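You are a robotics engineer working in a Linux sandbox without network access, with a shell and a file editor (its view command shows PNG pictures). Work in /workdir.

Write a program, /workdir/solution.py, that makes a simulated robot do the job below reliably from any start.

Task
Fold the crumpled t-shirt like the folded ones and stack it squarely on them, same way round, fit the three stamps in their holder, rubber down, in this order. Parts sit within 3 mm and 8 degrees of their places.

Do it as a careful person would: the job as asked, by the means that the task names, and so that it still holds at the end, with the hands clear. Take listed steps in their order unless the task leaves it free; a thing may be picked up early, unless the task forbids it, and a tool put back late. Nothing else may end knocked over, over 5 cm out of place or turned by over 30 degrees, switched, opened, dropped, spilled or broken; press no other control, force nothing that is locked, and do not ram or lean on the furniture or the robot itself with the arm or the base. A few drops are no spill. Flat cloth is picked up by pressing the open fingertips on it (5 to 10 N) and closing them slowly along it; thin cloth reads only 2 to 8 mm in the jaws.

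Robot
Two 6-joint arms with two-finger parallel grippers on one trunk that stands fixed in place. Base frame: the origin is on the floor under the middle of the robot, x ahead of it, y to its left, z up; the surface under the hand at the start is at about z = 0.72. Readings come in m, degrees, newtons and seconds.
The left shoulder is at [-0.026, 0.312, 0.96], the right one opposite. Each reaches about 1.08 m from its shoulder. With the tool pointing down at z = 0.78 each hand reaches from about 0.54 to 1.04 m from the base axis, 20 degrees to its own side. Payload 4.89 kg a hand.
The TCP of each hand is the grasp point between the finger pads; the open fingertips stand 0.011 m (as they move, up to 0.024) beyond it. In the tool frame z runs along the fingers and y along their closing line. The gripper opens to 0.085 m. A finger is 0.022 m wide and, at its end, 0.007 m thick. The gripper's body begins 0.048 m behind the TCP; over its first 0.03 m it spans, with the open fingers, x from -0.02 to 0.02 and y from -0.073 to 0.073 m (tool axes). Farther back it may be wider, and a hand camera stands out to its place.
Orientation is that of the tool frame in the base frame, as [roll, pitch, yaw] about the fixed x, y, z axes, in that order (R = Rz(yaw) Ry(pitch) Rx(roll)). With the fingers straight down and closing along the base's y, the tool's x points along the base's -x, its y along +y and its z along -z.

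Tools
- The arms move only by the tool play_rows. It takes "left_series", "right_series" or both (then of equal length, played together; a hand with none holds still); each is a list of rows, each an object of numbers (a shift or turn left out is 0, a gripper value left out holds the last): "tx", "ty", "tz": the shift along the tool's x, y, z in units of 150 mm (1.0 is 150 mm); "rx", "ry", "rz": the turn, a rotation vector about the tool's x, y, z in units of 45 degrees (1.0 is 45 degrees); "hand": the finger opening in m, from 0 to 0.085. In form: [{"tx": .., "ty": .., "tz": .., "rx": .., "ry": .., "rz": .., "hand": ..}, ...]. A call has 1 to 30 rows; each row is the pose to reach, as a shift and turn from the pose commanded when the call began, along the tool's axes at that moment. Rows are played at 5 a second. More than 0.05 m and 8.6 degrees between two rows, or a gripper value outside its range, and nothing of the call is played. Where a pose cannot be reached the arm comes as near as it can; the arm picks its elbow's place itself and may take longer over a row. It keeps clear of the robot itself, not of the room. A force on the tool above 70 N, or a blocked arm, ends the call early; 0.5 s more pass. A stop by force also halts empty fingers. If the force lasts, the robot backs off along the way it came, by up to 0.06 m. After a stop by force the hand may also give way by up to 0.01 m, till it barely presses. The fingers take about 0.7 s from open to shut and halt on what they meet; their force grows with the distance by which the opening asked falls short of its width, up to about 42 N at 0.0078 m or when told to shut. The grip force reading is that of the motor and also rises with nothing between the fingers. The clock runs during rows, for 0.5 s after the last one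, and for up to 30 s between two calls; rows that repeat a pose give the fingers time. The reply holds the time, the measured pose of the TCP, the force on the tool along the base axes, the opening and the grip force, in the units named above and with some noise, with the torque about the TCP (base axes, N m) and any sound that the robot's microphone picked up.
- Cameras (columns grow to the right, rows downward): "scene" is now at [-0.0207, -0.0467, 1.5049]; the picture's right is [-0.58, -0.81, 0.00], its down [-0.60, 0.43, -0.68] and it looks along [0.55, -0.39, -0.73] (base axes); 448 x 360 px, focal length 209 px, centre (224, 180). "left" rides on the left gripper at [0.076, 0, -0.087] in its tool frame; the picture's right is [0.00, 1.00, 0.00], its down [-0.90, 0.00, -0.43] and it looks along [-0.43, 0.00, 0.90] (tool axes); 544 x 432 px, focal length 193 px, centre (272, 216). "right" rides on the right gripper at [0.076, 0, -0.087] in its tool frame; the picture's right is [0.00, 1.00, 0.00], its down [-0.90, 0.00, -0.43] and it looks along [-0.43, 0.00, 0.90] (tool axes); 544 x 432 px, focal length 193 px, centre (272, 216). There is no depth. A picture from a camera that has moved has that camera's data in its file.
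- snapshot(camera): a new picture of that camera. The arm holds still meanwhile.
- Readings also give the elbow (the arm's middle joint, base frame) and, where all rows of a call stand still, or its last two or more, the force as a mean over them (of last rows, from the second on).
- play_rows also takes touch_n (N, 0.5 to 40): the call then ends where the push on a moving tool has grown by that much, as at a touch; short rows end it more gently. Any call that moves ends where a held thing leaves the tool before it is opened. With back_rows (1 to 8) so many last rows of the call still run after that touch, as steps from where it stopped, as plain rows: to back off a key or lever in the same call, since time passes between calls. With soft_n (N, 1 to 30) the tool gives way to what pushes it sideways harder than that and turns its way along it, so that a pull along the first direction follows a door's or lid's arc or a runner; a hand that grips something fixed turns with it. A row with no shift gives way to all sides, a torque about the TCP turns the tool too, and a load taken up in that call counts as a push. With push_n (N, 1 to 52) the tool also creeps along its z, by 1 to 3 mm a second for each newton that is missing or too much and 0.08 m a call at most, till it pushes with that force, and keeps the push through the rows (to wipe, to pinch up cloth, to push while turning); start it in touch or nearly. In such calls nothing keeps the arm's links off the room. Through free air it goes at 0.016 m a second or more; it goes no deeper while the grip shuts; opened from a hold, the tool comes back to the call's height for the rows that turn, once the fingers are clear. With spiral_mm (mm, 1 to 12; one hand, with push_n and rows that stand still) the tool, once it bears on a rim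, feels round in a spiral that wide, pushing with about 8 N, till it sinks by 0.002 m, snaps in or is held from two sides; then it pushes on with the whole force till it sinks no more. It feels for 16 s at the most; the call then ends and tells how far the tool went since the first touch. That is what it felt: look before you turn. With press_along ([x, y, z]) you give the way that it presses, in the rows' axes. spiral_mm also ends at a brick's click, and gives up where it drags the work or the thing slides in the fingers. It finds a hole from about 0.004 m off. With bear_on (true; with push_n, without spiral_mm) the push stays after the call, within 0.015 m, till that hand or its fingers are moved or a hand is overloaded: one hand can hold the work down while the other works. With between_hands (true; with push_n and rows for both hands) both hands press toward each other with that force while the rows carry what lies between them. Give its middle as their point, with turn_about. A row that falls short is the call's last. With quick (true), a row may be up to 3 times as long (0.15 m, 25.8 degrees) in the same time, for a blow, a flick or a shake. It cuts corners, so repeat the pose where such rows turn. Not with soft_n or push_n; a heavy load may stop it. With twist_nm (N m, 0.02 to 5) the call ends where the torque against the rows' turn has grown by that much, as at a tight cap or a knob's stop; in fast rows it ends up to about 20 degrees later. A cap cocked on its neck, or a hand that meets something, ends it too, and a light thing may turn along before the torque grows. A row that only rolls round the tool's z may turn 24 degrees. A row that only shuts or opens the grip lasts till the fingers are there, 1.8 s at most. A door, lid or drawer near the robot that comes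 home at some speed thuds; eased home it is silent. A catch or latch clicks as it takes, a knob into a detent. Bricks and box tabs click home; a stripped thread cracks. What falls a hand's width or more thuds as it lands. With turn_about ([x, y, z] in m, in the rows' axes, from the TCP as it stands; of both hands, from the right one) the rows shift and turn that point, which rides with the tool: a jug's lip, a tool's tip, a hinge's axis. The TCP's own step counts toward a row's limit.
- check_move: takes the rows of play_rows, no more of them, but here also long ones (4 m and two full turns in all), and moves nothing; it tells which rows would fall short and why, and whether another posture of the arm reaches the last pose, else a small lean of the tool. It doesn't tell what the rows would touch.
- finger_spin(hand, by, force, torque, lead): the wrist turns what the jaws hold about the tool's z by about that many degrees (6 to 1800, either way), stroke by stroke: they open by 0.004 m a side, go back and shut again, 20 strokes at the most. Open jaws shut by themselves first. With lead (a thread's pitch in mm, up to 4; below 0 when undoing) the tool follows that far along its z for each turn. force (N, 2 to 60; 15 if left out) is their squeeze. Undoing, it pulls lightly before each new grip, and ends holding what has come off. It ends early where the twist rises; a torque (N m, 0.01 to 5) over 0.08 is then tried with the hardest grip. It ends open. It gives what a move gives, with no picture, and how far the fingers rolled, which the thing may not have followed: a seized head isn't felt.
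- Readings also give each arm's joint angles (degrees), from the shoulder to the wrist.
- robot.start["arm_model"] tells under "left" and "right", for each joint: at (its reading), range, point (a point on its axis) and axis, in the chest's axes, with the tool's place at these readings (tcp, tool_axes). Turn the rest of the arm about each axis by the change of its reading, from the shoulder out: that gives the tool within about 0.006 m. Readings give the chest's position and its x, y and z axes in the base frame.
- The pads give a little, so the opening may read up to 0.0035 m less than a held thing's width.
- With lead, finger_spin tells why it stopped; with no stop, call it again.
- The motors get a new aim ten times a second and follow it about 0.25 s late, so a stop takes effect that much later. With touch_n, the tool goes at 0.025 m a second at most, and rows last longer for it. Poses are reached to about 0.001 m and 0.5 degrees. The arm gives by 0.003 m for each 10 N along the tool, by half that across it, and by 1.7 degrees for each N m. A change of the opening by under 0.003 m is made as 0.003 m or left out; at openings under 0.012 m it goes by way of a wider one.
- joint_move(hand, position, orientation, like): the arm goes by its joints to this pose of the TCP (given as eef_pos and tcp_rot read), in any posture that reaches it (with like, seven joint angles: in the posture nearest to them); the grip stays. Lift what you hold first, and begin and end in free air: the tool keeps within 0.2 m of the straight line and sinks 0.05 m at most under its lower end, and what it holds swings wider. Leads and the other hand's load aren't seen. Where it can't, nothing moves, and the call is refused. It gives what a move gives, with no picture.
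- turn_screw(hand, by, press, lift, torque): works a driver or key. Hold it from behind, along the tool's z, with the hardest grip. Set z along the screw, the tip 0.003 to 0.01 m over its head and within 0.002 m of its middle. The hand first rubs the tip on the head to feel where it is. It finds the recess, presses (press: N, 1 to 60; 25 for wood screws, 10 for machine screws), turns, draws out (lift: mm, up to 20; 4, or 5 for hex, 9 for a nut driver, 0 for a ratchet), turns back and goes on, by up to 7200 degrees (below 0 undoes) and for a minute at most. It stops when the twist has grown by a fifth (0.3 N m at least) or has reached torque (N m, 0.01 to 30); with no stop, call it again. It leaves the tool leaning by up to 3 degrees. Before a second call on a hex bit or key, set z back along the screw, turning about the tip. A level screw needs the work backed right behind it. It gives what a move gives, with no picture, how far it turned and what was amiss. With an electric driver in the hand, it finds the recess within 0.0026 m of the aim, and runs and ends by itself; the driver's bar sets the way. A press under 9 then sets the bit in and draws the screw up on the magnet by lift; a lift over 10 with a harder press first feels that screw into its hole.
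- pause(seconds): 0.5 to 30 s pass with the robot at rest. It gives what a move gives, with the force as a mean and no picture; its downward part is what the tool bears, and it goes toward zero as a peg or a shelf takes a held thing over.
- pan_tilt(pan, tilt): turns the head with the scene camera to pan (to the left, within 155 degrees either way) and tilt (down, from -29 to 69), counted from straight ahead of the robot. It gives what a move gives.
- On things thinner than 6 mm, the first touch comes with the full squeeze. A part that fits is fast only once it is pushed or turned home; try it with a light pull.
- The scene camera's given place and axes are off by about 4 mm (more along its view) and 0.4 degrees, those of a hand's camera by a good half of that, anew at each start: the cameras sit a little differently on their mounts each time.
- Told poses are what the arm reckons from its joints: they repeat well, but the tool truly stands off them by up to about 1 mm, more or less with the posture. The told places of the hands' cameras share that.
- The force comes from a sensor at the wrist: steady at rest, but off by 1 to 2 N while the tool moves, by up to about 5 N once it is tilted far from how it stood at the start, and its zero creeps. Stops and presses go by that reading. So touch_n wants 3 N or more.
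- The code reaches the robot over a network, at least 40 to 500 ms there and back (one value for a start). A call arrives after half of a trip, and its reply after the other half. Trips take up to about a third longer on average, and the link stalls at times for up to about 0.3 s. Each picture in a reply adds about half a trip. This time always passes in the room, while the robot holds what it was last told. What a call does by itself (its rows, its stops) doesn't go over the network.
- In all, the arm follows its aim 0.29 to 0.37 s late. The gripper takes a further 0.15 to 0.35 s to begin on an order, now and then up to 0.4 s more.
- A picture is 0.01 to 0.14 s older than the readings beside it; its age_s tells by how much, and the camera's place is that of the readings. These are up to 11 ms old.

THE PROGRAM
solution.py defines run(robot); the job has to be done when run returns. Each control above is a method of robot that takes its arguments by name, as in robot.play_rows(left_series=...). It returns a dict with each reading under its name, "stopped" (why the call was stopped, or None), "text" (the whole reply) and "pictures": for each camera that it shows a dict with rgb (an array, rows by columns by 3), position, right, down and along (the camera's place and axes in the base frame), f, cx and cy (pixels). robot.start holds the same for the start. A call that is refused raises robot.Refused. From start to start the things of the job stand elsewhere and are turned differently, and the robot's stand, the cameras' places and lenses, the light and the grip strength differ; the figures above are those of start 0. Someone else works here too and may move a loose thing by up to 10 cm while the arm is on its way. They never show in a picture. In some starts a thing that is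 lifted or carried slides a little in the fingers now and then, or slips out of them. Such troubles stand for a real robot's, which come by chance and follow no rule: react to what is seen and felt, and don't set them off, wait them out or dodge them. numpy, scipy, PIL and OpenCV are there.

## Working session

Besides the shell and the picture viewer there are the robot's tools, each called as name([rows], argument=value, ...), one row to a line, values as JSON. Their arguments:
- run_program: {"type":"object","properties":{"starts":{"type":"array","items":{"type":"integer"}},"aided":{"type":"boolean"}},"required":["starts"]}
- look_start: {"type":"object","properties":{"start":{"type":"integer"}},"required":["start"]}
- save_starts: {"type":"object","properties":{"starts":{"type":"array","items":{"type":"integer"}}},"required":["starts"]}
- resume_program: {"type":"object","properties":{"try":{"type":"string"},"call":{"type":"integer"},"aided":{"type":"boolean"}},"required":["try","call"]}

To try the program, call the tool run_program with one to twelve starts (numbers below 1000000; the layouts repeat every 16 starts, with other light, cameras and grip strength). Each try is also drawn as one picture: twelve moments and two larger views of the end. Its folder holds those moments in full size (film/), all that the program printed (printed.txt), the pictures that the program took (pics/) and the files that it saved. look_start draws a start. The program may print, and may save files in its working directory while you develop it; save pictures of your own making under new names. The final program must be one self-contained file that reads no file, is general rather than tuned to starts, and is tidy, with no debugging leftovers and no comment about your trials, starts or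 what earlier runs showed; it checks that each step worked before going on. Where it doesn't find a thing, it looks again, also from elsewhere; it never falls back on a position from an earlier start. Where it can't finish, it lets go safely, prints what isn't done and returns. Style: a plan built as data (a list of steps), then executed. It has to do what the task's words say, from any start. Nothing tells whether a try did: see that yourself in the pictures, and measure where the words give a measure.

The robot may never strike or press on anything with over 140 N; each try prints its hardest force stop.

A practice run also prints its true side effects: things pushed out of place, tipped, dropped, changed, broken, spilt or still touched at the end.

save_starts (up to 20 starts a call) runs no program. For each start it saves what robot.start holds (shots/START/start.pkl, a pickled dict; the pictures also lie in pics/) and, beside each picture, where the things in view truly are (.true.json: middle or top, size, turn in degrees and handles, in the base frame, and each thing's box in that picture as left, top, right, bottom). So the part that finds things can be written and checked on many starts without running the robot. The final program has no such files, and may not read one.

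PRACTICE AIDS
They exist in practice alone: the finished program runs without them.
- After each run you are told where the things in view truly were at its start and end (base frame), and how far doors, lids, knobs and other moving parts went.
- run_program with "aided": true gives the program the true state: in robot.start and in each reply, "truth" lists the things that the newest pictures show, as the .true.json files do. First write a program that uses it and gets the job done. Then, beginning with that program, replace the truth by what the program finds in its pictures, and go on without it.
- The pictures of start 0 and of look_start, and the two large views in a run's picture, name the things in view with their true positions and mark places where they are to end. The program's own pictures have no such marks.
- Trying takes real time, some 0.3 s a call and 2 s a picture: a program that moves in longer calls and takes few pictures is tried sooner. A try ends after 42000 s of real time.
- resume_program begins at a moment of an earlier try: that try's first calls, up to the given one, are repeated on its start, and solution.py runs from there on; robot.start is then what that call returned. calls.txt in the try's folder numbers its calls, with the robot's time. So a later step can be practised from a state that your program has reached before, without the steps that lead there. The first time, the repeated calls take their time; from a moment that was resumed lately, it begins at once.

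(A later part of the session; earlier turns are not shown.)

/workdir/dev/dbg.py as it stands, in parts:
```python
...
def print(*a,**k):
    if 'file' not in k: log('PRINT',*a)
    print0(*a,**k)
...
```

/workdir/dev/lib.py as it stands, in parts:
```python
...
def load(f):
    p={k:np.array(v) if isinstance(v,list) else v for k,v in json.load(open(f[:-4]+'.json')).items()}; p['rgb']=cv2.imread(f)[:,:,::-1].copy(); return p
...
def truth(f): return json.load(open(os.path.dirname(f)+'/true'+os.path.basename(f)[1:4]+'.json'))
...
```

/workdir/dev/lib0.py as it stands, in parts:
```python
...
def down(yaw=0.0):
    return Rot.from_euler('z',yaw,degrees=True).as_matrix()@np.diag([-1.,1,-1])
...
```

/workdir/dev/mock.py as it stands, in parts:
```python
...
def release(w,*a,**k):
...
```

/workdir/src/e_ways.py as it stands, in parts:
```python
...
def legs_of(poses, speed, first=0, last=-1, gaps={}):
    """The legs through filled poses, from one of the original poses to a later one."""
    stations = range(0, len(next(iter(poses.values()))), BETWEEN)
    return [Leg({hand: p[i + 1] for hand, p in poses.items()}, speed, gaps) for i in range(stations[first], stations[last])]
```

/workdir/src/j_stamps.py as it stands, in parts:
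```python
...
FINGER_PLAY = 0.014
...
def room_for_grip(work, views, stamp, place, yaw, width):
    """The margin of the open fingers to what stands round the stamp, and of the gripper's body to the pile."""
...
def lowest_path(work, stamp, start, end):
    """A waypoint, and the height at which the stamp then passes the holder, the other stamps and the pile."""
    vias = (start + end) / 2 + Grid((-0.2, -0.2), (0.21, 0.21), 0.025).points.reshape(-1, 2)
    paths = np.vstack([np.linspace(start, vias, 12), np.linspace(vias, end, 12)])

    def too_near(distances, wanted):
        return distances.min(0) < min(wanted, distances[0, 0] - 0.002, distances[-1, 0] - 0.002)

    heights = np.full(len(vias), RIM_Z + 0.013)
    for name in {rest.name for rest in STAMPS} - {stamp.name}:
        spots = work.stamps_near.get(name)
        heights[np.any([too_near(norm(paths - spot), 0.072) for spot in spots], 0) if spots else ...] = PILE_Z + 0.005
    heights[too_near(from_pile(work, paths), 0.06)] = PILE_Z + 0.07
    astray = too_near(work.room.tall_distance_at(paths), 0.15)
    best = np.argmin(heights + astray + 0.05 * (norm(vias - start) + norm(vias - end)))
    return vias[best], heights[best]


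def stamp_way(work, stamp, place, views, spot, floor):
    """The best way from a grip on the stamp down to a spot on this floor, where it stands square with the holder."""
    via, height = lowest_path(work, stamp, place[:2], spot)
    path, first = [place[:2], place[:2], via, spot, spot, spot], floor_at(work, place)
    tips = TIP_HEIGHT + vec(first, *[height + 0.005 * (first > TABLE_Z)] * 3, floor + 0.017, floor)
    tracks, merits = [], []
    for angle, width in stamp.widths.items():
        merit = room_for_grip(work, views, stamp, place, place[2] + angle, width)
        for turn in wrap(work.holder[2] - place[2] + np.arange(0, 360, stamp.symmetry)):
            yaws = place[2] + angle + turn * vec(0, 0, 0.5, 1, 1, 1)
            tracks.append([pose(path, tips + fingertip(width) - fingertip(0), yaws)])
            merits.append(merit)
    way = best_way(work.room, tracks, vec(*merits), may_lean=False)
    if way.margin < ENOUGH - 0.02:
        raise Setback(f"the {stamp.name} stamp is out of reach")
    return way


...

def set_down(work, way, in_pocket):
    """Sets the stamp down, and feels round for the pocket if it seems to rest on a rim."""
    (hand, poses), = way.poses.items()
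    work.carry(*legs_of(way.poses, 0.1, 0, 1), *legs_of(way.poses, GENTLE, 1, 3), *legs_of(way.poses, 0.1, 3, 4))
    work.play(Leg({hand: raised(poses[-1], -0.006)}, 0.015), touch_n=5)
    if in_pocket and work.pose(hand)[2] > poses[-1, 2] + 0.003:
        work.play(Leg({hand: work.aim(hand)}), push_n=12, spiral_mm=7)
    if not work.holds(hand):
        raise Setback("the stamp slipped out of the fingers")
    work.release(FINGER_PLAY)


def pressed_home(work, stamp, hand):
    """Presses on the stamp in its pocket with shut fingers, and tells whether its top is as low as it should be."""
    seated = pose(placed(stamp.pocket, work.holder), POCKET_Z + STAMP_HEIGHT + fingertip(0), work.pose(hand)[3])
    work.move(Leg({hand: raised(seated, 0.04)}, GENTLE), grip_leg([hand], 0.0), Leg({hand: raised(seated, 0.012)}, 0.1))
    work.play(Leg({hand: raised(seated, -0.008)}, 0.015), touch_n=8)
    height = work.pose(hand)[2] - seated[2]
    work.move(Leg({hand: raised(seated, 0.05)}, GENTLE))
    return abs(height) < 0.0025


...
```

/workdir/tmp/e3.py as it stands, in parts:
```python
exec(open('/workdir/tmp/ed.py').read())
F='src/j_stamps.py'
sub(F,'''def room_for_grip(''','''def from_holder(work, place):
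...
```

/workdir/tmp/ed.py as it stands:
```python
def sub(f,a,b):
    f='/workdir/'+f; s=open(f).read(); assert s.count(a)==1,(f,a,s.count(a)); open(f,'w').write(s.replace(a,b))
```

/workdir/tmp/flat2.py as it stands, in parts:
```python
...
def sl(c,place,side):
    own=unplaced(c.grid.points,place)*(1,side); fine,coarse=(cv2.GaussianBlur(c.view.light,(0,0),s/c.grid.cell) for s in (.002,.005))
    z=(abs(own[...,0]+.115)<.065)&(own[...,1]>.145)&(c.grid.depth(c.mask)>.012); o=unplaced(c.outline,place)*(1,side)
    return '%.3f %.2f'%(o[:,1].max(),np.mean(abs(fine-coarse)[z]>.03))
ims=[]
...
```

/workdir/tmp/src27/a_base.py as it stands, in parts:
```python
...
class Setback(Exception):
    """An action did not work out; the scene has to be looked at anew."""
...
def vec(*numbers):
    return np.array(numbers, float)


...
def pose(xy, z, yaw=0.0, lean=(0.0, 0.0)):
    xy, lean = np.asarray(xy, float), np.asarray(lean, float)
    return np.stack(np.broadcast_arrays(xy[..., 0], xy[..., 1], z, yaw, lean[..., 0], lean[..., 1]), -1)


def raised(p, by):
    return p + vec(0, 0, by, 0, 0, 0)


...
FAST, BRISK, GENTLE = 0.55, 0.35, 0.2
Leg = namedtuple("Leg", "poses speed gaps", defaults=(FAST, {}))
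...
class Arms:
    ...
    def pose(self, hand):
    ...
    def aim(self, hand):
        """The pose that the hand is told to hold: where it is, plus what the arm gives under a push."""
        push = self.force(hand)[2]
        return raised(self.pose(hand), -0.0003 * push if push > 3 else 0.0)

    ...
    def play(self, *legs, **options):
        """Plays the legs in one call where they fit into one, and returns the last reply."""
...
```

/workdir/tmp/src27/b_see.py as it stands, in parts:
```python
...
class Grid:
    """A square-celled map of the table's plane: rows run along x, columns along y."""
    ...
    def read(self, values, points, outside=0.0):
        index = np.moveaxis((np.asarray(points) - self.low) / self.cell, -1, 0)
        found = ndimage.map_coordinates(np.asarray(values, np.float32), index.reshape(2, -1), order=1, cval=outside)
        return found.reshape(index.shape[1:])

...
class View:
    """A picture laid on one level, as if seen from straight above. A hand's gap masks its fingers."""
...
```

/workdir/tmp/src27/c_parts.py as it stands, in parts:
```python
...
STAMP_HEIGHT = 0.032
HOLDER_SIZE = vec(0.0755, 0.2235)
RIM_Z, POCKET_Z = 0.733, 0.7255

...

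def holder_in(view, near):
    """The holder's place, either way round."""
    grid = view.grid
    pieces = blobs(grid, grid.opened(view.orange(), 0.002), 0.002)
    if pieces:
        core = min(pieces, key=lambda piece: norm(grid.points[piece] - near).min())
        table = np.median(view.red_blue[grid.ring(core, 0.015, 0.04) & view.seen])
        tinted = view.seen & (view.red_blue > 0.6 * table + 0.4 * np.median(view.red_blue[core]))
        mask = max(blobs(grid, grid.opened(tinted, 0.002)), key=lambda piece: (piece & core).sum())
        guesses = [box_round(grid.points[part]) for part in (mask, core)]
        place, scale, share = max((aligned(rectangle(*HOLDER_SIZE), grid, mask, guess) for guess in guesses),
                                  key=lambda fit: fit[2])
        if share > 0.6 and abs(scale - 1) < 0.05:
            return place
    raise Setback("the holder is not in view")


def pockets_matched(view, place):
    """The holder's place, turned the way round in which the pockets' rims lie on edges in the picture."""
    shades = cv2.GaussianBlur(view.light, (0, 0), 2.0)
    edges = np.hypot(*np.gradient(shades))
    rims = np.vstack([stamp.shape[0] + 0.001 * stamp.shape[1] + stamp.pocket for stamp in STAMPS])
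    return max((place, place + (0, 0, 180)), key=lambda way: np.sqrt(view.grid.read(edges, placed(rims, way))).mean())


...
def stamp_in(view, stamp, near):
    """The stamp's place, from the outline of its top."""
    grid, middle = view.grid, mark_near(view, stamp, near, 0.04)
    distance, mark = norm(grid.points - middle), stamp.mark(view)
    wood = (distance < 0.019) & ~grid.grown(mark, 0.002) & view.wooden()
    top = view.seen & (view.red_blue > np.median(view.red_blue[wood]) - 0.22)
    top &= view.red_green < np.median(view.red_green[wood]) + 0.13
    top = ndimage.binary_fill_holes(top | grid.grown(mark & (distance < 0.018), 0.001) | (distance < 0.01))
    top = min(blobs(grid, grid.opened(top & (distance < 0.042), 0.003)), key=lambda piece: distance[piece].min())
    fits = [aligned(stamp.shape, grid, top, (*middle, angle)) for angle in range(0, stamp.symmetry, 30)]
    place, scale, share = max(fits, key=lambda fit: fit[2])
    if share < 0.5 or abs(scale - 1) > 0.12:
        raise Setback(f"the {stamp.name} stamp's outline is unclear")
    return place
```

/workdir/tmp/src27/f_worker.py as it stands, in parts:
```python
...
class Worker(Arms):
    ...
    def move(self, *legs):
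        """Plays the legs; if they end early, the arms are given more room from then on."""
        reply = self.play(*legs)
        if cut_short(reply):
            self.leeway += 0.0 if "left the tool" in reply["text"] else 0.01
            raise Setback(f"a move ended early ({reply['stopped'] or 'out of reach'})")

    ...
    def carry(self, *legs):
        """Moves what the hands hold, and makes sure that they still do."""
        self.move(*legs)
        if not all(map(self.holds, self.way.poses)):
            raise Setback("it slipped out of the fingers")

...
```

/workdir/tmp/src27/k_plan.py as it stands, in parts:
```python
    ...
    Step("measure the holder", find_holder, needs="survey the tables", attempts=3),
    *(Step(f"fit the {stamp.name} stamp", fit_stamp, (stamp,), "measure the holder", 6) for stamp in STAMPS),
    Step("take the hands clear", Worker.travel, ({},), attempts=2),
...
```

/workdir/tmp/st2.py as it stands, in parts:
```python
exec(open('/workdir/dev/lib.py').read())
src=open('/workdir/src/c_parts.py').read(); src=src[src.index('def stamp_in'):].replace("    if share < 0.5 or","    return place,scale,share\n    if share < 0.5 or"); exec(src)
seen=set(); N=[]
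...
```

```bash
cd /workdir; cat src/h_spread.py
```

```text
# ---------------------------------------------------------------- steps: spreading the shirt out

PINCH_DEPTH = 0.03
DROP, USUAL_SLACK = 0.31, 0.08
MIRRORS = np.array([(1, 1), (1, -1)])

Hold = namedtuple("Hold", "corner inwards length")
HEM_HOLD = Hold(vec(-SHIRT_LENGTH, 0.125), vec(1, 0), 0.41)
SLACK_HOLD = Hold(vec(-SHIRT_LENGTH, 0.1), vec(1, 0), 0.41)
SHOULDER_HOLD = Hold(vec(-0.041, 0.122), vec(-0.92, -0.39), 0.37)


def pinch_pose(edge, inwards, depth=PINCH_DEPTH, z=TABLE_Z):
    """Where the fingertips meet when they take an edge; they lean a little towards the cloth."""
    return pose(edge + depth * inwards, z + 0.002, bearing(inwards) - 90, 3 * inwards)


def lay_track(end, yaw, along, length, lean=30, rest=0.014, drag=0.04, z=TABLE_Z):
    """Lays hanging cloth of this length down by drawing it along; its leading face comes to lie below."""
    behind = vec(length + drag, length + drag - 0.02, (length + drag + 0.05) / 2, 0.07, 0)
    heights = vec(length + 0.04, length - 0.01, length / 2 + 0.02, 0.05, rest)
    return pose(end - behind[:, None] * along, z + heights, yaw, np.outer(vec(0, 0, 0.35, 0.7, 1), -lean * along))


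def lay_down(work, poses, first, sweep=0.0):
    """Follows a way that ends with a lay track, and lets go."""
    work.carry(*legs_of(poses, BRISK, first, -5))
    work.shirt_near = np.mean([p[::BETWEEN][[-4, -1], :2] for p in poses.values()], (0, 1))
    work.move(*legs_of(poses, 0.3, -5, -2), *legs_of(poses, GENTLE, -2))
    work.release(sweep=sweep)


def lifted_ends(starts):
    """Tracks from pinches at the two ends of a drawn-out shirt up, and apart till it is taut."""
    line = unit(starts[::-1, :2] - starts[:, :2])
    lifts = pose(starts[:, :2] + 0.015 * line, TABLE_Z + DROP + 0.08, bearing(line) - 90)
    return np.stack([starts, lifts, lifts - pose(USUAL_SLACK / 2 * line, 0)], 1)


def draw_out(work, cloth, starts, span=0.04):
    """Lifts the shirt by the first of these pinches that is in reach, and draws it out, the print's heart to the left."""
    length = 0.49
    places, clear = work.room.places(mirrored([(0.06, 0.04), (-length, 0.11)]), 1200)
    next_holds = [lifted_ends(np.array([pinch_pose(vec(0, 0), vec(-1, 0)), pinch_pose(vec(-length, y), vec(1, 0))]))
                  for y in (0.07, -0.07)]
    fitness = soft_least(clear + 0.02, *(margins_of(work.room, tracks_at(hold, places)) for hold in next_holds))
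    lay = lay_track(vec(0, 0), 90, vec(1, 0), length, lean=20, drag=0.0)
    lay[0, 2] += 0.05
    for start in starts:
        by_leaf = cloth.print and (start[:2] - cloth.print.middle) @ turned(cloth.print.collarwards, -90) > 0.1
        foot_distances = [norm(places[:, :2] - foot) + 9 * (norm(start[:2] - foot) > 1.0) for foot in ARM_FOOT.values()]
        upright = 0.2 * (1.15 - np.min(foot_distances, 0))
        merits = soft_least(fitness, upright, (-0.07 if by_leaf else 0.07) * heading(places[:, 2])[:, 1])
        good = np.argsort(-merits)[:150]
        first = [[start, pose(start[:2], lay[0, 2], start[3])]]
        way = best_way(work.room, chained(first, tracks_at([lay], places[good])), merits[good])
        if way.margin > ENOUGH:
            work.pinch(way, span)
            lay_down(work, way.poses, 0)
            work.uses.clear()
            return True
    return False


def by_tip(work, cloth):
    """Draws the shirt out by a cuff, or else by whatever stands out."""
    cuff, tips = cloth.find(CUFF), cloth.tips()[:6]
    if cuff.share > 0.92:
        tips = np.vstack([cloth.nearest(cuff.at((-0.108, 0.236))), tips])
    tips = [tip for tip in tips if work.room.clearance(tip) > -0.03][work.uses[by_tip] // 3:]
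    return draw_out(work, cloth, [pinch_pose(tip, unit(cloth.inwards(tip) + unit(cloth.middle - tip)), 0.035) for tip in tips])


def onward_margins(work, places, face_up):
    """The margins for taking a shirt, laid down broadside at these places, by its hem to where it is folded."""
    hem = tracks_at([[pinch_pose(vec(-0.33, y), vec(1, 0))] for y in (0.125, -0.125)], places)
    flat_place = work.flat_places[0][0]
    lay = tracks_at(flat_tracks(HEM_HOLD, face_up), flat_place)
    turn = abs(wrap(places[:, 2] + 180 * face_up - flat_place[2]))
    return soft_least(margins_of(work.room, chained(hem, lay[:, :, -1:])) + 0.01, 0.0006 * (90 - turn))


def broadside_way(work, cloth, ends):
    """The best way from pinches at the two ends up, apart and down; the first end is taken for the heart's."""
    first = lifted_ends(np.array([pinch_pose(end, unit(cloth.inwards(end) + unit(far - end)))
                                  for end, far in (ends, ends[::-1])]))
    half = norm(first[0, -1, :2] - first[1, -1, :2]) / 2
    places, clear = work.room.places(mirrored([(0.03, half + 0.01), (-0.17, 0.19), (-0.34, 0.14)]), 1500)
    lays = [lay_track(vec(0, y), -90 - 90 * np.sign(y), vec(1, 0), DROP, 0, 0.012, 0.01) for y in (half, -half)]
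    choices, merits = [], []
    for face_up in (True, False):
        fitness = soft_least(clear + 0.02, onward_margins(work, places, face_up))
        good = np.argsort(-fitness)[:120]
        choices.append(chained(first if face_up else first[::-1], tracks_at(lays, places[good])))
        merits.append(fitness[good])
    return best_way(work.room, np.vstack(choices), np.concatenate(merits))


def by_ends(work, cloth):
    """Pulls a drawn-out shirt taut between its ends, and lays it down broadside."""
    ends = cloth.ends()
    if norm(ends[0] - ends[1]) < 0.38 or cloth.area > 0.7 * SHIRT_AREA:
        return False
    ways = (broadside_way(work, cloth, pair) for pair in (ends, ends[::-1]))
    way = next((way for way in ways if way.margin > ENOUGH), None)
    if not way:
        return False
    work.pinch(way)
    work.carry(*legs_of(way.poses, BRISK, 0, 1))
    wider = pull_taut(work) - 0.015 - USUAL_SLACK
    outwards = {hand: unit(way.poses[hand][:, :2] - way.poses[other(hand)][:, :2]) for hand in HANDS}
    lay_down(work, {hand: p + pose(outwards[hand] * wider / 2, 0) for hand, p in way.poses.items()}, 2)
    work.heart_end = min(way.poses.values(), key=lambda p: norm(p[0, :2] - ends[0]))[-1, :2]
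    return True


def pull_taut(work):
    """Draws the hands apart till the cloth between them pulls, and tells how far that was."""
    here = {hand: work.pose(hand) for hand in HANDS}
    apart = {hand: p + pose(0.09 * unit(p[:2] - here[other(hand)][:2]), 0) for hand, p in here.items()}
    work.play(Leg(apart, 0.05), touch_n=3)
    return sum(norm(work.pose(hand)[:2] - p[:2]) for hand, p in here.items())


def flat_tracks(hold, face_up):
    """Tracks, in the shirt's own frame, that lay it on its face from a hold at two corners."""
    along = vec(-np.sign(hold.inwards[0]), 0)
    return [lay_track((corner + PINCH_DEPTH * inwards) * (1, -1 if face_up else 1),
                      bearing(inwards) - 90 + 180 * face_up, along, hold.length, 10, 0.011)
            for corner, inwards in zip(hold.corner * MIRRORS, hold.inwards * MIRRORS)]


def lay_flat(work, cloth, hold, corners, angle):
    """Lifts the shirt by two corners of one end, and lays it down where it can be folded."""
    if cloth.print or hold is not HEM_HOLD or work.heart_end is None:
        face_up = bool(cloth.print) and cloth.print.collarwards @ heading(angle) > 0
    else:
        face_up = (work.heart_end - corners.mean(0)) @ heading(angle + 90) > 0
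    onwards, firsts = np.sign(hold.inwards[0]) * heading(angle), []
    for corner, inwards in zip(corners, turned(hold.inwards * MIRRORS, angle)):
        start = pinch_pose(cloth.edge(corner, inwards, 0.015), inwards)
        firsts.append([start, pose(start[:2] + 0.08 * onwards, TABLE_Z + hold.length + 0.06, start[3])])
    places, fitness = work.flat_places
    way = best_way(work.room, chained(firsts, tracks_at(flat_tracks(hold, face_up), places)), fitness)
    if way.margin < BARELY:
        return False
    work.pinch(way)
    work.combed.clear()
    lay_down(work, way.poses, 0, 0.045 * face_up)
    return True


def by_edge(work, cloth, shape, hold):
    fit = cloth.find(shape)
    found = fit.share > 0.93 and cloth.area > 0.45 * SHIRT_AREA
    return found and lay_flat(work, cloth, hold, fit.at(hold.corner * MIRRORS), fit.place[2])


def by_hem(work, cloth):
    return by_edge(work, cloth, HEM, HEM_HOLD)


def by_shoulders(work, cloth):
    return by_edge(work, cloth, SHOULDERS, SHOULDER_HOLD)


def by_corner(work, cloth):
    """Takes a shirt that lies in a triangle by the slack edge at its narrow tip, which is the hem."""
    edge = cloth.slack_edge()
    if not edge or cloth.area < 0.5 * SHIRT_AREA:
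        return False
    tip, along = edge
    angle = bearing(along) + 90 * np.sign((cloth.middle - tip) @ turned(along, 90))
    corners = tip + 0.13 * along + turned(vec(0, SLACK_HOLD.corner[1]) * MIRRORS, angle)
    return lay_flat(work, cloth, SLACK_HOLD, corners, angle)


def off_pile(work):
    """Draws a shirt that lies on the pile back onto the table."""
    work.cloth = stack_seen(work)
    ends = [pinch_pose(placed(vec(x, 0), work.pile), way * heading(work.pile[2]), 0.045, PILE_Z)
            for x, way in ((-0.012, -1), (-PACKET_LENGTH, 1))]
    if not draw_out(work, work.cloth, np.roll(ends, work.setbacks, 0), 0.06):
        raise Setback("the shirt is out of reach")


def back_of(cloth):
    """The fit of a shirt that lies spread out on its face, or None."""
    fit = not cloth.print and cloth.area > 0.8 * SHIRT_AREA and cloth.find(BODY)
    return fit if fit and fit.share > 0.95 else None


def rolled_sides(cloth, place):
    """The sides on which the shoulder is rolled under."""
    depths = cloth.grid.read(cloth.grid.depth(cloth.mask | cloth.ignored), placed(vec(-0.058, 0.155) * MIRRORS, place))
    return vec(1, -1)[depths < -0.018]


def by_sleeve(work, cloth):
    """Draws a sleeve out from under the body, where its cuff shows."""
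    fit = back_of(cloth)
    for side in rolled_sides(cloth, fit.place) if fit else ():
        outline = unplaced(cloth.outline, fit.place)
        out = np.where(abs(outline[:, 0] + 0.17) < 0.09, side * outline[:, 1], 0)
        start = pinch_pose(outline[out > out.max() - 0.004].mean(0), vec(0, -side), 0.018)
        track = [start, raised(start, 0.012), pose((-0.125, 0.215 * side), TABLE_Z + 0.012, start[3])]
        way = best_way(work.room, tracks_at([track], fit.place))
        if out.max() > 0.162 and way.margin > ENOUGH:
            work.pinch(way)
            work.move(*legs_of(way.poses, 0.1))
            work.release()
            return True
    return False


def doubled_sides(cloth, place):
    """The sides on which the sleeve lies doubled back on top: short, and creased or with a corner at the shoulder."""
    (x, y), creases = unplaced(cloth.outline, place).T, abs(cloth.shading(0.002, 0.005)) > 0.03

    def doubled(side):
        upper, lower = ((side * y * (abs(x - level_x) < 0.028)).max() for level_x in (-0.06, -0.176))
        return upper > lower + 0.015 or cloth.share(creases, place, (-0.115, 0.2 * side), (0.065, 0.055)) > 0.25

    return [side for side in (1, -1) if (side * y).max() < 0.205 and doubled(side)]


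def by_combing(work, cloth):
    """Combs a sleeve that lies doubled back outwards with shut fingers."""
    fit = back_of(cloth)
    for side in doubled_sides(cloth, fit.place) if fit else ():
        ends = np.array([(-0.08, 0.085), (-0.12, 0.25)]) * (1, side)
        outwards = unit(ends[1] - ends[0])
        way = best_way(work.room, tracks_at([pose(ends, TABLE_Z + 0.007, bearing(outwards) - 90, 15 * outwards)], fit.place))
        if way.margin > ENOUGH and side not in work.combed and from_pile(work, placed(ends[1], fit.place)) > 0.015:
            (hand, poses), = way.poses.items()
            work.combed.add(side)
            work.travel({hand: raised(poses[0], 0.04)}, {hand: 0.0})
            work.cloth = None
            work.move(Leg({hand: poses[0]}, 0.1), *legs_of(way.poses, 0.15), Leg({hand: raised(poses[-1], 0.04)}, GENTLE))
            return True
    return False


def is_smooth(cloth, fit):
    creased = cloth.share(abs(cloth.shading(0.003, 0.014)) > 0.04, fit.place, (-0.225, 0), (0.165, 0.1))
    sleeves_out = not len(rolled_sides(cloth, fit.place)) and not doubled_sides(cloth, fit.place)
    return fit.bend() < 0.02 and creased < 0.065 and sleeves_out


HOLDS = {by_sleeve: 2, by_combing: 5, by_hem: 3, by_shoulders: 1, by_corner: 2, by_ends: 2, by_tip: 8}
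SMOOTHING = (by_sleeve, by_combing, by_hem)


def take_hold(work, cloth, holds):
    """Moves the shirt by the first of these holds that it offers, and that has not been tried too often."""
    for hold in holds:
        work.uses[hold] += 1
        if work.uses[hold] <= HOLDS[hold] and hold(work, cloth):
            return True
        work.uses[hold] -= 1
    return False


def spread_shirt(work):
    """Takes the best hold that the shirt offers, again and again, till it lies flat on its face within reach."""
    for _ in range(20):
        cloth = find_shirt(work)
        if not cloth:
            off_pile(work)
            continue
        fit = back_of(cloth)
        margin = folding_margins(work.room, fit.place, unplaced(cloth.outline, fit.place)) if fit else -np.inf
        if margin < HARDLY:
            if not take_hold(work, cloth, HOLDS):
                raise Setback("the shirt offers no hold within reach")
        elif margin > BARELY and is_smooth(cloth, fit) or not take_hold(work, cloth, SMOOTHING):
            work.shirt_angle = fit.place[2]
            work.uses.clear()
            return
    raise Setback("the shirt will not lie flat")
```

```bash
cd /workdir; cat src/c_shirt.py; cat dev/dbg.py dev/see.py dev/build.sh
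```

```text
# ---------------------------------------------------------------- the shirt
# The shirt's own frame: the origin is the top of the collar, and x points from the hem to the collar.

SHIRT_LENGTH, SHIRT_AREA = 0.425, 0.138
PACKET_LENGTH, PACKET_WIDTH = 0.215, 0.184
PACKET_MIDDLE, PRINT_X = vec(-PACKET_LENGTH / 2, 0), -0.144
NECKLINE = [(-0.012, 0.0), (-0.009, 0.025), (0.0, 0.048), (-0.012, 0.056)]
OPEN_SIDE = NECKLINE + [(-0.046, 0.133), (-0.105, 0.238), (-0.196, 0.197), (-0.18, 0.155), (-SHIRT_LENGTH, 0.148)]
FOLDED_SIDE = NECKLINE + [(-0.028, PACKET_WIDTH / 2), (-SHIRT_LENGTH, 0.079)]
SLANTED_SIDE = FOLDED_SIDE[:-1] + OPEN_SIDE[-1:]
PACKET_SIDE = FOLDED_SIDE[:-1] + [(-PACKET_LENGTH, 0.088)]
DOUBLED_SIDE = [(-0.004, 0.0), (-0.004, 0.06), (-0.012, 0.09), (-0.2, PACKET_WIDTH / 2)]


def pattern(left, right, keep=lambda x, y: x < 1):
    """Points and normals of the outline with these two sides, or of the part of it that is kept."""
    points, normals = resampled(np.vstack([left, np.multiply(right[:0:-1], (1, -1))]), 0.008)
    return points[keep(*points.T)], normals[keep(*points.T)]


def sleeveless(x, y):
    return (x < -0.22) | (abs(y) < 0.115)


FLAT = pattern(OPEN_SIDE, OPEN_SIDE)
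HEM = pattern(OPEN_SIDE, OPEN_SIDE, lambda x, y: x < -0.32)
SHOULDERS = pattern(OPEN_SIDE, OPEN_SIDE, lambda x, y: (x > -0.07) & (abs(y) < 0.16))
CUFF = pattern(OPEN_SIDE, OPEN_SIDE, lambda x, y: (y > 0.165) & (0.91 * y - 0.41 * x > 0.228))
BODY = pattern(OPEN_SIDE, OPEN_SIDE, sleeveless)
HALF_OPEN = pattern(FOLDED_SIDE, OPEN_SIDE, sleeveless)
STRIP = pattern(FOLDED_SIDE, FOLDED_SIDE)
STAGES = {1: (BODY, pattern(SLANTED_SIDE, OPEN_SIDE, sleeveless), HALF_OPEN),
          -1: (HALF_OPEN, pattern(FOLDED_SIDE, SLANTED_SIDE), STRIP)}
FAR_SIDE = {1: pattern(OPEN_SIDE, OPEN_SIDE, lambda x, y: sleeveless(x, y) & (y < 0.06)),
            -1: pattern(FOLDED_SIDE, FOLDED_SIDE, lambda x, y: y > -0.06)}
PACKET = pattern(PACKET_SIDE, PACKET_SIDE)
DOUBLED = pattern(DOUBLED_SIDE, DOUBLED_SIDE)
FOLD_END = pattern(DOUBLED_SIDE, DOUBLED_SIDE, lambda x, y: x < -0.14)
COLLAR_SEAM = heading(np.arange(105, 256, 6)) * (0.046, 0.056) - (0.008, 0)

Print = namedtuple("Print", "middle collarwards")


def rigid_fit(own, found, weights):
    a, b = (np.average(points, axis=0, weights=weights) for points in (own, found))
    moments = ((own - a) * weights[:, None]).T @ (found - b)
    angle = np.degrees(np.arctan2(moments[0, 1] - moments[1, 0], np.trace(moments)))
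    return vec(*(b - turned(a, angle)), angle)


def nearness(a, b):
    return np.exp(-norm(a[:, None] - b[None]) ** 2 / (2 * 0.08 ** 2))


class Fit:
    """A pattern laid on the cloth's outline, and bent a little to follow it."""

    def __init__(self, cloth, shape, place):
        tree = cKDTree(np.hstack([cloth.outline, 0.02 * cloth.normals]))
        self.place, self.own = np.array(place, float), shape[0]
        self.pull = np.zeros_like(self.own)
        kernel = nearness(self.own, self.own)
        for reach, bend in [(0.035, False)] * 3 + [(0.022, False)] * 4 + [(0.025, True)] * 4 + [(0.017, True)] * 3:
            normals = turned(shape[1], self.place[2])
            distance, index = tree.query(np.hstack([self.at(self.own), 0.02 * normals]))
            weights = np.maximum(1 - (distance / reach) ** 2, 0) + 1e-6
            if bend:
                misses = cloth.outline[index] - placed(self.own, self.place)
                self.pull = np.linalg.solve(kernel + np.diag(0.7 / weights), misses)
            else:
                self.place = rigid_fit(self.own, cloth.outline[index], weights)
        self.share = np.mean(np.clip(2 - distance / 0.007, 0, 1))

    def bend(self):
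        return norm(self.at(self.own) - placed(self.own, self.place)).max()

    def at(self, own):
        own = np.asarray(own, float)
        return placed(own, self.place) + (nearness(own.reshape(-1, 2), self.own) @ self.pull).reshape(own.shape)


class Cloth:
    """The largest piece of blue cloth in a view, with its print."""

    def __init__(self, view, ignore=False):
        self.view, self.grid, self.ignored = view, view.grid, np.asarray(ignore)
        grid = self.grid
        pieces = blobs(grid, grid.opened(view.blue() & ~self.ignored, 0.003), 0.008)
        if not pieces:
            raise Setback("the shirt is not in view")
        self.print, printed = self.find_print(pieces[0])
        self.mask = ndimage.binary_fill_holes(blobs(grid, pieces[0] | printed)[0])
        self.points, self.area = grid.points[self.mask], grid.area(self.mask)
        self.middle = self.points.mean(0)
        self.outline, self.normals = grid.outline(self.mask)
        self.whole = grid.area(grid.grown(self.mask, 0.005) & ~view.seen) < 0.0002

    def find_print(self, blue):
        """The print (heart, flower and leaf in a row), if its heart shows, and the cells that it covers."""
        grid, view = self.grid, self.view
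        hearts = blobs(grid, hull(blue) & grid.grown(blue, 0.03) & view.red(), 0.0003)
        if not hearts:
            return None, np.zeros_like(blue)
        heart = grid.points[hearts[0]].mean(0)
        marks = ndimage.binary_fill_holes(grid.closed(blue | hearts[0], 0.06)) & ~blue & view.seen
        marks &= norm(grid.points - heart) < 0.125
        marks &= grid.grown(grid.opened(marks, 0.004), 0.006)
        beside = marks & ~grid.grown(hearts[0], 0.005) & (view.green() | (norm(grid.points - heart) < 0.08))
        if grid.area(beside) < 0.0002:
            return None, marks
        across = unit(grid.points[beside].mean(0) - heart)
        return Print(heart + 0.049 * across, turned(across, 90)), marks

    def find(self, shape, angles=range(-180, 180, 5)):
        """The best fit of a pattern anywhere on the outline."""
        own, own_angles = shape[0], bearing(shape[1])
        centre, cell = own.mean(0), 0.008
        low, guesses = self.middle - 0.5, []
        for angle in angles:
            i, j = np.nonzero(abs(wrap(bearing(self.normals)[:, None] - own_angles - angle)) < 15)
            spots = self.outline[i] - turned(own[j] - centre, angle)
            hits = np.zeros((126, 126, len(own)), bool)
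            hits[(*np.clip((spots - low) / cell, 0, 125).astype(int).T, j)] = True
            votes = ndimage.maximum_filter(hits, (2, 2, 1)).sum(-1)
            peak = np.unravel_index(votes.argmax(), votes.shape)
            guesses.append((votes.max(), vec(*(low + cell * np.array(peak) - turned(centre, angle)), angle)))
        guesses.sort(key=lambda guess: -guess[0])
        return max((Fit(self, shape, place) for _, place in guesses[:12]), key=lambda fit: fit.share)

    def packet(self):
        """The fit of the folded shirt's outline, print up, or None."""
        if self.print:
            origin = self.print.middle - PRINT_X * self.print.collarwards
            return Fit(self, PACKET, (*origin, bearing(self.print.collarwards)))

    def collar_aside(self, place):
        """How far to the left of a place the collar's seam shows, as a dark line."""
        lines = np.clip(self.shading(0.001, 0.003), -0.015, 0.015) * (self.grid.depth(self.mask) > 0.004)
        shifts = Grid((-0.036, -0.046), (0.021, 0.047), 0.002).points.reshape(-1, 1, 2)
        darkness = [self.grid.read(lines, placed(turned(COLLAR_SEAM, turn) + shifts, place)).mean(-1) for turn in (-8, 0, 8)]
        return shifts[np.max(darkness, 0).argmax(), 0, 1]

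    def tips(self):
        """The points of the outline that stand out from the cloth's bulk, the farthest out first."""
        depth = self.grid.depth(self.mask)
        out = -self.grid.read(self.grid.depth(depth > 0.6 * depth.max()), self.outline)
        peaks = np.flatnonzero(out == ndimage.maximum_filter1d(out, 15, mode="wrap"))
        return self.outline[peaks[np.argsort(-out[peaks])]]

    def ends(self):
        """The two ends of a drawn-out shirt along one side, the collar's if the print shows; the heart's end first."""
        spans = norm(self.outline[:, None] - self.outline)
        ends = self.outline[list(np.unravel_index(spans.argmax(), spans.shape))]
        aside = turned(unit(ends[0] - ends[1]), 90)
        aside *= np.sign(aside @ (self.print.collarwards if self.print else vec(1, 0)))
        return self.outline[[np.argmax(self.outline @ (turned(aside, way) + 0.6 * aside)) for way in (90, -90)]]

    def slack_edge(self):
        """The narrow tip of a shirt pulled into a triangle, and the direction of the straight edge that leaves it."""
        tip, far = sorted(self.ends(), key=lambda end: np.sum(norm(self.points - end) < 0.12))
        i = norm(self.outline - tip).argmin()
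        edges = [self.outline[(i + way * np.arange(12, 56)) % len(self.outline)] for way in (1, -1)]
        edge = min(edges, key=lambda points: unit(points[-1] - points[0]) @ unit(far - tip))
        along = unit(edge[-1] - edge[0])
        straight = np.ptp(edge @ turned(along, 90)) < 0.016
        return (tip, along) if straight and 0.15 < along @ unit(far - tip) < 0.88 else None

    def shading(self, *sizes):
        """How much darker than its surroundings each spot is; the sizes are those of the spot and the surroundings."""
        fine, coarse = (cv2.GaussianBlur(self.view.light, (0, 0), size / self.grid.cell) for size in sizes)
        return coarse - fine

    def share(self, cells, place, middle, half):
        """The share that these cells have of the cloth within a box, which is given in the shirt's own frame."""
        box = (abs(unplaced(self.grid.points, place) - middle) < half).all(-1) & (self.grid.depth(self.mask) > 0.012)
        return np.sum(cells & box) / max(box.sum(), 1)

    def edge(self, near, inwards, within=0.03):
        """Where the cloth begins on the line through near."""
        line = near + np.arange(-within, within, 0.001)[:, None] * inwards
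        on = self.grid.read(self.mask, line) > 0.5
        return line[np.argmax(on)] if on.any() and not on[0] else near

    def nearest(self, point):
        return self.outline[norm(self.outline - point).argmin()]

    def inwards(self, point):
        return unit(self.points[norm(self.points - point) < 0.045].mean(0) - point)

# ---- dev harness
import time, json, traceback, inspect
LOG=open('log.txt','w'); T0=time.time(); CAP=100
np.set_printoptions(precision=3,suppress=True,linewidth=200)
def log(*a,**k): print(*a,file=LOG,flush=True)
HEAPS={0:(.462,-.886),1:(.362,-.058),2:(.385,-.039),3:(.429,-.774),4:(.363,-.822),5:(.376,-.895),6:(.852,-.318),7:(.39,-.868),8:(.392,-.117),9:(.364,-.062),10:(.344,-.027),11:(.424,-.176),12:(.462,-.009),13:(.355,-.019),14:(.41,-.075),15:(.326,-.047)}
SKIP={'play_rows','f','call','snapshot','view','play','move','travel','run','run0','<module>','<listcomp>','<genexpr>','<lambda>','where','w'}
def where(n=2):
    f=inspect.currentframe().f_back; out=[]
    while f and len(out)<n and f.f_code.co_name not in('run0','run'):
        if f.f_code.co_name not in SKIP: out.append(f.f_code.co_name)
        f=f.f_back
    return '-'.join(out[::-1])
class Spy:
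    def __init__(s,robot):
        s.r=robot; s.start=robot.start; s.Refused=robot.Refused; s.n=0; s.true={}; s.note(s.start); s.last=s.start
    def note(s,r):
        for t in r.get('truth',[]):
            if t['name']=='folded blue t-shirt' and t['centre'][2]<.74: continue
            s.true[t['name']]=t
    def layout(s):
        c=s.true['blue t-shirt']['centre'][:2]; return min(HEAPS,key=lambda k:norm(vec(*HEAPS[k])-c))
    def __getattr__(s,name):
        def f(**k):
            t=time.time()
            if t-T0>CAP*60: raise RuntimeError('time cap')
            try: r=getattr(s.r,name)(**k)
            except s.Refused as e: log('REFUSED',name,e); raise
            s.n+=1; s.note(r)
            if 'left_eef_pos' in r: s.last=r
            if name=='check_move': return r
            if name=='snapshot':
                sh=s.true.get('blue t-shirt'); tag=where()
                log(s.n,'snap',k['camera'],tag,*([sh.get('lies_open'),sh.get('top_z')] if sh else []))
                p=dict(r['pictures'][k['camera']]); fn='s%03d_%s_%s'%(s.n,k['camera'],tag)
                cv2.imwrite(fn+'.png',p.pop('rgb')[:,:,::-1]); p={a:np.array(b).tolist() for a,b in p.items()}
                if sh and 'own_corners' in sh: p['own']=sh['own_corners']+[sh['neck']]
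                p['gap']=s.last.get(k['camera']+'_finger_gap',0); p['joints']=[s.last[h+'_eef_pos']+s.last[h+'_tcp_rot'] for h in HANDS]; json.dump(s.true,open('true%03d.json'%s.n,'w'))
                json.dump(p,open(fn+'.json','w')); return r
            log(s.n,where(1),*['%s=%s'%(a.replace('_series','')[:5],b if 'series' not in a else len(b)) for a,b in k.items() if a!='quick'],'real %.0f'%(time.time()-t),'t',r.get('t'),(r.get('stopped') or '').replace('stopped in row','STOP').replace('the force on the tool changed by as much as was asked','touch').split('; the commanded')[0][:110],
              *['%s %s F%s g%s/%s'%(h[0],r.get(h+'_eef_pos'),r.get(h+'_contact_force'),r.get(h+'_finger_gap'),r.get(h+'_grasp_force')) for h in HANDS if h+'_series' in k])
            extra=[l for l in r['text'].split('\n') if l and not l.startswith(('t:','left_','right_','chest','head','left joints','right joints','stopped in'))]
            if extra: log('     ',extra)
            return r
        return f
Worker_check=Worker.check_cloth_unmoved
def traced(fn,show):
    def w(*a,**k):
        t=time.process_time(); r=fn(*a,**k); log('  #',where(1),fn.__name__,show(r,*a),'cpu %.1f'%(time.process_time()-t)); return r
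    return w
def why(room,poses):
    P={**PARKED,**poses}; T={'apart':arms_apart(P['left'],P['right'])}
    for h,p in poses.items():
        st=posture(h,p).stretch; m=arm_margin(room,h,p)
        T.update({h[0]+'far':STRETCH_LIMIT+.01-st,h[0]+'near':st-STRETCH_LEAST,h[0]+'roll':.002*(ROLL_LIMIT-abs(roll(h,p))),h[0]+'self':clear_of_itself(arm_links(h,p)),h[0]+'tall':np.where(m<arm_margin(None,h,p),m,1.)})
    return ','.join('%s@%.1f:%.0f'%(k,T[k].argmin()/BETWEEN,T[k].min()*1000) for k in sorted(T,key=lambda k:T[k].min())[:2])
best_way=traced(best_way,lambda r,room,*a:'%.3f %s %s'%(r.margin,why(room,r.poses),{h:(p[0,:4].round(2).tolist(),p[-1].round(2).tolist()) for h,p in r.poses.items()}))
Cloth.find=traced(Cloth.find,lambda r,c,sh,*a:'%s %.2f %s area %.2f print %s'%([k for k,v in globals().items() if v is sh],r.share,r.place,c.area/SHIRT_AREA,bool(c.print)))
Cloth.packet=traced(Cloth.packet,lambda r,c:r and '%.2f %s area %.4f'%(r.share,r.place,c.area))
agreed_place=traced(agreed_place,lambda r,p,s:'%s from %s'%(r.round(4).tolist(),np.round(p,4).tolist()))
stacking_way=traced(stacking_way,lambda r,w,*a:'%.3f %s %s'%(r.margin,why(w.room,r.poses),{h:p[::4].round(2).tolist() for h,p in r.poses.items()}))
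places_to_fold=traced(places_to_fold,lambda r,*a:'%s %s'%(r[0][0],r[1][[0,-1]]))
folding_margins=traced(folding_margins,lambda r,*a:'%.3f'%r.max())
lowest_path=traced(lowest_path,lambda r,w,s,a,b:'%s %s %s %.3f %s'%(a,r[0],b,r[1],w.stamps_near))
run0=run; print0=print
def print(*a,**k):
    if 'file' not in k: log('PRINT',*a)
    print0(*a,**k)
def setup(spy): pass
def run(robot):
    global SPY
    SPY=Spy(robot)
    try: setup(SPY); run0(SPY)
    except Exception: log(traceback.format_exc()); print0('CRASH')

def seen(work,tag,target,z1):
    c=Cloth(work.look(placed(PACKET_MIDDLE,target),0.3,z1+.02,0.19,0.0015)); sh=SPY.true['blue t-shirt']; f=c.packet() or Fit(c,DOUBLED,target)
    o=unplaced(c.outline,target); log('SEEN',SPY.n,tag,target.round(4).tolist(),z1,'x %.3f %.3f y %.3f %.3f'%(o[:,0].min(),o[:,0].max(),o[:,1].min(),o[:,1].max()),'thick %.0f'%((sh['top_z']-z1)*1000),'share %.2f'%(f.share if f else 0),'fit',unplaced(f.place[:2],target),round(wrap(f.place[2]-target[2]),1),SPY.true['folded blue t-shirt']['centre'],SPY.true['folded blue t-shirt']['yaw'])
    log('   corners',unplaced(np.array(sh['corners'])[:,:2],target).round(3).tolist(),'neck',unplaced(sh['neck'][:2],target),round(sh['neck'][2]-z1,3),'print',c.print and (unplaced(c.print.middle,target),round(wrap(bearing(c.print.collarwards)-target[2]))))
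    return c,f
def peek(work):
    ch=[]
    for hand,side,lean in itertools.product(HANDS,(1,-1),(55,45)):
        p=tracks_at([[pose((-.11,-.14*side),.875,90*side,(0,lean*side))]],work.pile)[0,0,0]; p[3]-=360*np.round(roll(hand,p)/360)
        ch.append((min(both_margin(work.room,{hand:p}),.03)+.00001*lean,hand,p))
    m,hand,p=max(ch,key=lambda c:c[0])
    if m>0: work.travel({hand:p},{hand:OPEN}); work.snapshot(hand)
def restore(s):
    import pickle
    st=pickle.load(open(f'/workdir/tmp/state{s}.pkl','rb')); room=object.__new__(globals().get('Room0',Room)); room.__dict__=st['room']|{'grid':ROOM_GRID}
    return room,st
def resumed(robot,S):
    work=Worker(robot); work.room,st=restore(S); work.balances=st['balances']; work.pile=st['pile']; home=st['home']
    work.shirt_angle=home[2]; work.shirt_near=placed(vec(-.2,0),home); return work
#!/bin/sh
cd /workdir; cat src/*.py "$@" > solution.py; python -c "import ast;ast.parse(open('solution.py').read())"; wc -l solution.py
```

```bash
cd /workdir; cp -r src tmp/src29; python - <<'E'
exec(open('/workdir/tmp/ed.py').read())
sub('src/c_parts.py','''HOLDER_SIZE = vec(0.0755, 0.2235)
RIM_Z, POCKET_Z = 0.733, 0.7255''','''HOLDER_SIZE = vec(0.0745, 0.2202)
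RIM_Z, POCKET_Z = 0.736, 0.7255''')
sub('src/c_parts.py','if share < 0.5 or abs(scale - 1) > 0.12:','if share < 0.5 or not 0.88 < scale < 1.25:')
sub('src/j_stamps.py','RIM_Z + 0.013)','RIM_Z + 0.011)')
sub('src/j_stamps.py','''        merit = room_for_grip(work, views, stamp, place, place[2] + angle, width)
''','''        merit = room_for_grip(work, views, stamp, place, place[2] + angle, width) - (width - min(stamp.widths.values()))
''')
sub('src/j_stamps.py','''def set_down(work, way, in_pocket):
    """Sets the stamp down, and feels round for the pocket if it seems to rest on a rim."""
    (hand, poses), = way.poses.items()
    work.carry(*legs_of(way.poses, 0.1, 0, 1), *legs_of(way.poses, GENTLE, 1, 3), *legs_of(way.poses, 0.1, 3, 4))
    work.play(Leg({hand: raised(poses[-1], -0.006)}, 0.015), touch_n=5)
    if in_pocket and work.pose(hand)[2] > poses[-1, 2] + 0.003:
        work.play(Leg({hand: work.aim(hand)}), push_n=12, spiral_mm=7)
''','''def touch_down(work, hand, p, push):
    """Lowers the hand till it pushes so hard, and tells how far above the pose p it then is."""
    work.play(Leg({hand: raised(p, -0.007)}, 0.015), touch_n=push)
    return work.pose(hand)[2] - p[2]


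def set_down(work, way, in_pocket):
    """Sets the stamp down. On a rim it feels round for the pocket; if it stops even higher, it is taken back."""
    (hand, poses), = way.poses.items()
    work.carry(*legs_of(way.poses, 0.1, 0, 1), *legs_of(way.poses, GENTLE, 1, 3), *legs_of(way.poses, 0.1, 3, 4))
    proud = touch_down(work, hand, poses[-1], 5)
    if in_pocket and proud > RIM_Z - POCKET_Z + 0.001:
        work.carry(*legs_of({hand: raised(poses[::-1], proud)}, GENTLE, 0, 4))
        touch_down(work, hand, poses[0], 5)
        work.release(FINGER_PLAY)
        raise Setback("the stamp has shifted in the fingers")
    if in_pocket and proud > 0.003:
        work.play(Leg({hand: work.aim(hand)}), push_n=12, spiral_mm=7)
''')
sub('src/j_stamps.py','''    work.play(Leg({hand: raised(seated, -0.008)}, 0.015), touch_n=8)
    height = work.pose(hand)[2] - seated[2]
    work.move(Leg({hand: raised(seated, 0.05)}, GENTLE))
    return abs(height) < 0.0025''','''    proud = touch_down(work, hand, seated, 8)
    work.move(Leg({hand: raised(seated, 0.05)}, GENTLE))
    return abs(proud) < 0.0025''')
sub('src/k_plan.py','"measure the holder", 6)','"measure the holder", 10)')
E
cat tmp/st2.py; ls runs | tail -14; cat dev/res.py; grep -h "SEEN" runs/028*/log.txt | cut -c1-200
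```

```text
exec(open('/workdir/dev/lib.py').read())
src=open('/workdir/src/c_parts.py').read(); src=src[src.index('def stamp_in'):].replace("    if share < 0.5 or","    return place,scale,share\n    if share < 0.5 or"); exec(src)
seen=set(); N=[]
for d in sorted(glob.glob('/workdir/runs/02[89]_start*')):
    for f in sorted(glob.glob(d+'/s*find_stamp-look_closely*png')):
        p=load(f); T=truth(f); hand='left' if '_left_' in f else 'right'; j=p['joints'][int(hand=='right')]
        mid=p['position'][:2]
        st=min(STAMPS,key=lambda s:norm(vec(*T[s.name+' stamp']['centre'][:2])-mid)); t=T[st.name+' stamp']; c=vec(*t['centre'][:2])
        key=(d,st.name,tuple(t['centre']),int(j[5]/90))
        if key in seen: continue
        seen.add(key)
        v=View(p,Grid(mid-.085,mid+.085,.0005),.752,.085)
        try: pl,sc,sh=stamp_in(v,st,mid)
        except Setback as e: print(e); continue
        if t['centre'][2]>.74: print(d[-8:],st.name,t['centre'][2],t['tilt'],((pl[:2]-c)*1000).round(1),'%.0f'%wrap(pl[2]-t['yaw']-90,st.symmetry),'scale %.3f share %.2f'%(sc,sh))
        else: N.append((sc,sh))
print(np.percentile(N,(0,5,50,95,100),axis=0).T)
027_start93
027_start95
028_start107
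028_start109
028_start110
028_start121
028_start97
028_start99
029_start102
029_start121
029_start15
029_start92
029_start97
029_start99
# res.py run...: top view + peeks of resume experiments
exec(open('/workdir/dev/lib.py').read())
import re
class G2:
    def __init__(s,pl,h,c): g=Grid((-.107-h,-h),(-.107+h,h),c); s.own=g; s.points=placed(g.points,pl); s.cell=c
ims=[]; N=int(os.environ.get('N',4))
for run,d in [(r,d) for r in sys.argv[1:] for d in sorted(glob.glob("/workdir/runs/%03d_start%s"%(int(r.split(":")[0]),r.split(":")[1] if ":" in r else "*")))]:
    row=[]; run=d.split("start")[1]
    S={int(l.split()[1]):l for l in open(d+'/log.txt').read().split('\n') if l.startswith('SEEN')}
    for f in sorted(glob.glob(d+'/s*_seen*png')+glob.glob(d+'/s*peek*png')):
        p=load(f); n=int(os.path.basename(f)[1:4])
        if 'peek' in f:
            if os.environ.get('OB')=='0': continue
            u,v=project(p,p['own'][:,:2].mean(0),p['own'][:,2].mean()+.03); w=110 if 'scene' in f else 330; im=cv2.resize(cv2.getRectSubPix(p['rgb'],(w,w),(float(u),float(v))),(320,320),interpolation=cv2.INTER_CUBIC); t=''
        elif n in S:
            l=S[n]; pl=vec(*eval(re.search(r'\[.*?\]',l)[0])); z=float(l.split(']')[1].split()[0]); t=l.split()[2]+' '+l.split('thick')[1].split('fit')[0].replace('share ','')
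            g=G2(pl,.16,.001); im=up(View(p,g,z+.02).rgb); dots(im,g.own,rectangle(.229,.189)[0][::3]+(-.109,0),(255,0,0),1,0)
            for q,col in zip(p.get('own',[]),((255,0,0),(255,128,0),(0,255,0),(0,255,255),(255,0,255))): dots(im,g.own,unplaced(q[:2],pl),col,1,2)
        else: continue
        row.append(label(np.ascontiguousarray(im[:320,:320]),'%s:%s %s'%(run,n,t)))
    while len(row)%N and not os.environ.get('PACK'): row.append(row[0]*0)
    ims+=row
save(ims,N)
SEEN 83 laid [0.4878, 0.5586, 0.4075] 0.762 x -0.214 0.002 y -0.092 0.097 thick 43 share 0.99 fit [0.005 0.003] 0.1 [0.38, 0.557, 0.751] -90.0
SEEN 94 pats [0.4878, 0.5586, 0.4075] 0.762 x -0.218 0.001 y -0.092 0.096 thick 38 share 0.99 fit [0.004 0.003] 0.7 [0.38, 0.557, 0.751] -90.0
SEEN 135 laid [0.4389, 0.7027, 0.4771] 0.762 x -0.216 0.000 y -0.107 0.094 thick 43 share 0.99 fit [ 0.003 -0.009] 1.0 [0.333, 0.703, 0.751] -89.0
SEEN 146 pats [0.4389, 0.7027, 0.4771] 0.762 x -0.217 0.000 y -0.107 0.094 thick 39 share 1.00 fit [ 0.002 -0.009] 1.1 [0.333, 0.703, 0.751] -89.0
SEEN 121 laid [0.437, 0.5819, 3.3356] 0.762 x -0.223 -0.012 y -0.093 0.096 thick 41 share 1.00 fit [-0.006  0.002] -0.4 [0.33, 0.577, 0.751] -86.0
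SEEN 132 pats [0.437, 0.5819, 3.3356] 0.762 x -0.226 -0.011 y -0.093 0.096 thick 40 share 1.00 fit [-0.007  0.002] -0.4 [0.33, 0.577, 0.751] -86.0
SEEN 121 laid [0.439, 0.7048, 0.848] 0.762 x -0.216 0.001 y -0.105 0.098 thick 47 share 0.98 fit [ 0.003 -0.006] 0.8 [0.333, 0.703, 0.751] -89.0
SEEN 132 pats [0.439, 0.7048, 0.848] 0.762 x -0.224 0.002 y -0.105 0.098 thick 46 share 0.97 fit [ 0.003 -0.007] 0.3 [0.333, 0.703, 0.751] -89.0
SEEN 83 laid [0.444, 0.6071, 1.2523] 0.762 x -0.215 -0.008 y -0.093 0.094 thick 45 share 0.99 fit [-0.     0.002] -0.0 [0.333, 0.603, 0.751] -89.0
SEEN 94 pats [0.444, 0.6071, 1.2523] 0.762 x -0.216 -0.003 y -0.093 0.095 thick 44 share 1.00 fit [0.    0.001] -0.6 [0.333, 0.603, 0.751] -89.0
SEEN 95 laid [0.4877, -0.144, 1.7936] 0.762 x -0.221 -0.011 y -0.098 0.098 thick 39 share 1.00 fit [-0.005 -0.   ] -0.9 [0.383, -0.147, 0.751] -89.0
SEEN 106 pats [0.4877, -0.144, 1.7936] 0.762 x -0.223 -0.010 y -0.098 0.098 thick 36 share 0.99 fit [-0.005 -0.   ] -0.5 [0.383, -0.147, 0.751] -89.0
```

```bash
cd /workdir; cat > tmp/ho2.py <<'E'
exec(open('/workdir/dev/lib.py').read())
src=open('/workdir/src/c_parts.py').read(); src=src[src.index('def holder_in'):src.index('def pockets_matched')].replace("        if share > 0.6","        return place,scale,share\n        if share > 0.6"); exec(src)
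for d in sorted(glob.glob('/workdir/runs/02[89]_start*')):
    out=[];P=[]
    for f in sorted(glob.glob(d+'/s*find_holder-look_closely*png'))[-2:]:
        p=load(f); T=truth(f); k=[k for k in T if 'holder' in k or 'rack' in k or 'tray' in k][0]; c=vec(*T[k]['centre'][:2])
        v=View(p,Grid(c-.14,c+.14,.0007),RIM_Z,.085); pl,sc,sh=holder_in(v,c); P.append(pl[:2]-c); out.append('%.3f %.2f'%(sc,sh))
    print(d[-8:],out,(np.mean(P,0)*1000).round(1))
E
python tmp/ho2.py; N=3 python dev/res.py 28 && echo ok
```

```text
okTraceback (most recent call last):
  File "/workdir/tmp/ho2.py", line 6, in <module>
    p=load(f); T=truth(f); k=[k for k in T if 'holder' in k or 'rack' in k or 'tray' in k][0]; c=vec(*T[k]['centre'][:2])
                             ~~~~~~~~~~~~~~~~~~~~~~~~~~~~~~~~~~~~~~~~~~~~~~~~~~~~~~~~~~~~~^^^
IndexError: list index out of range
```

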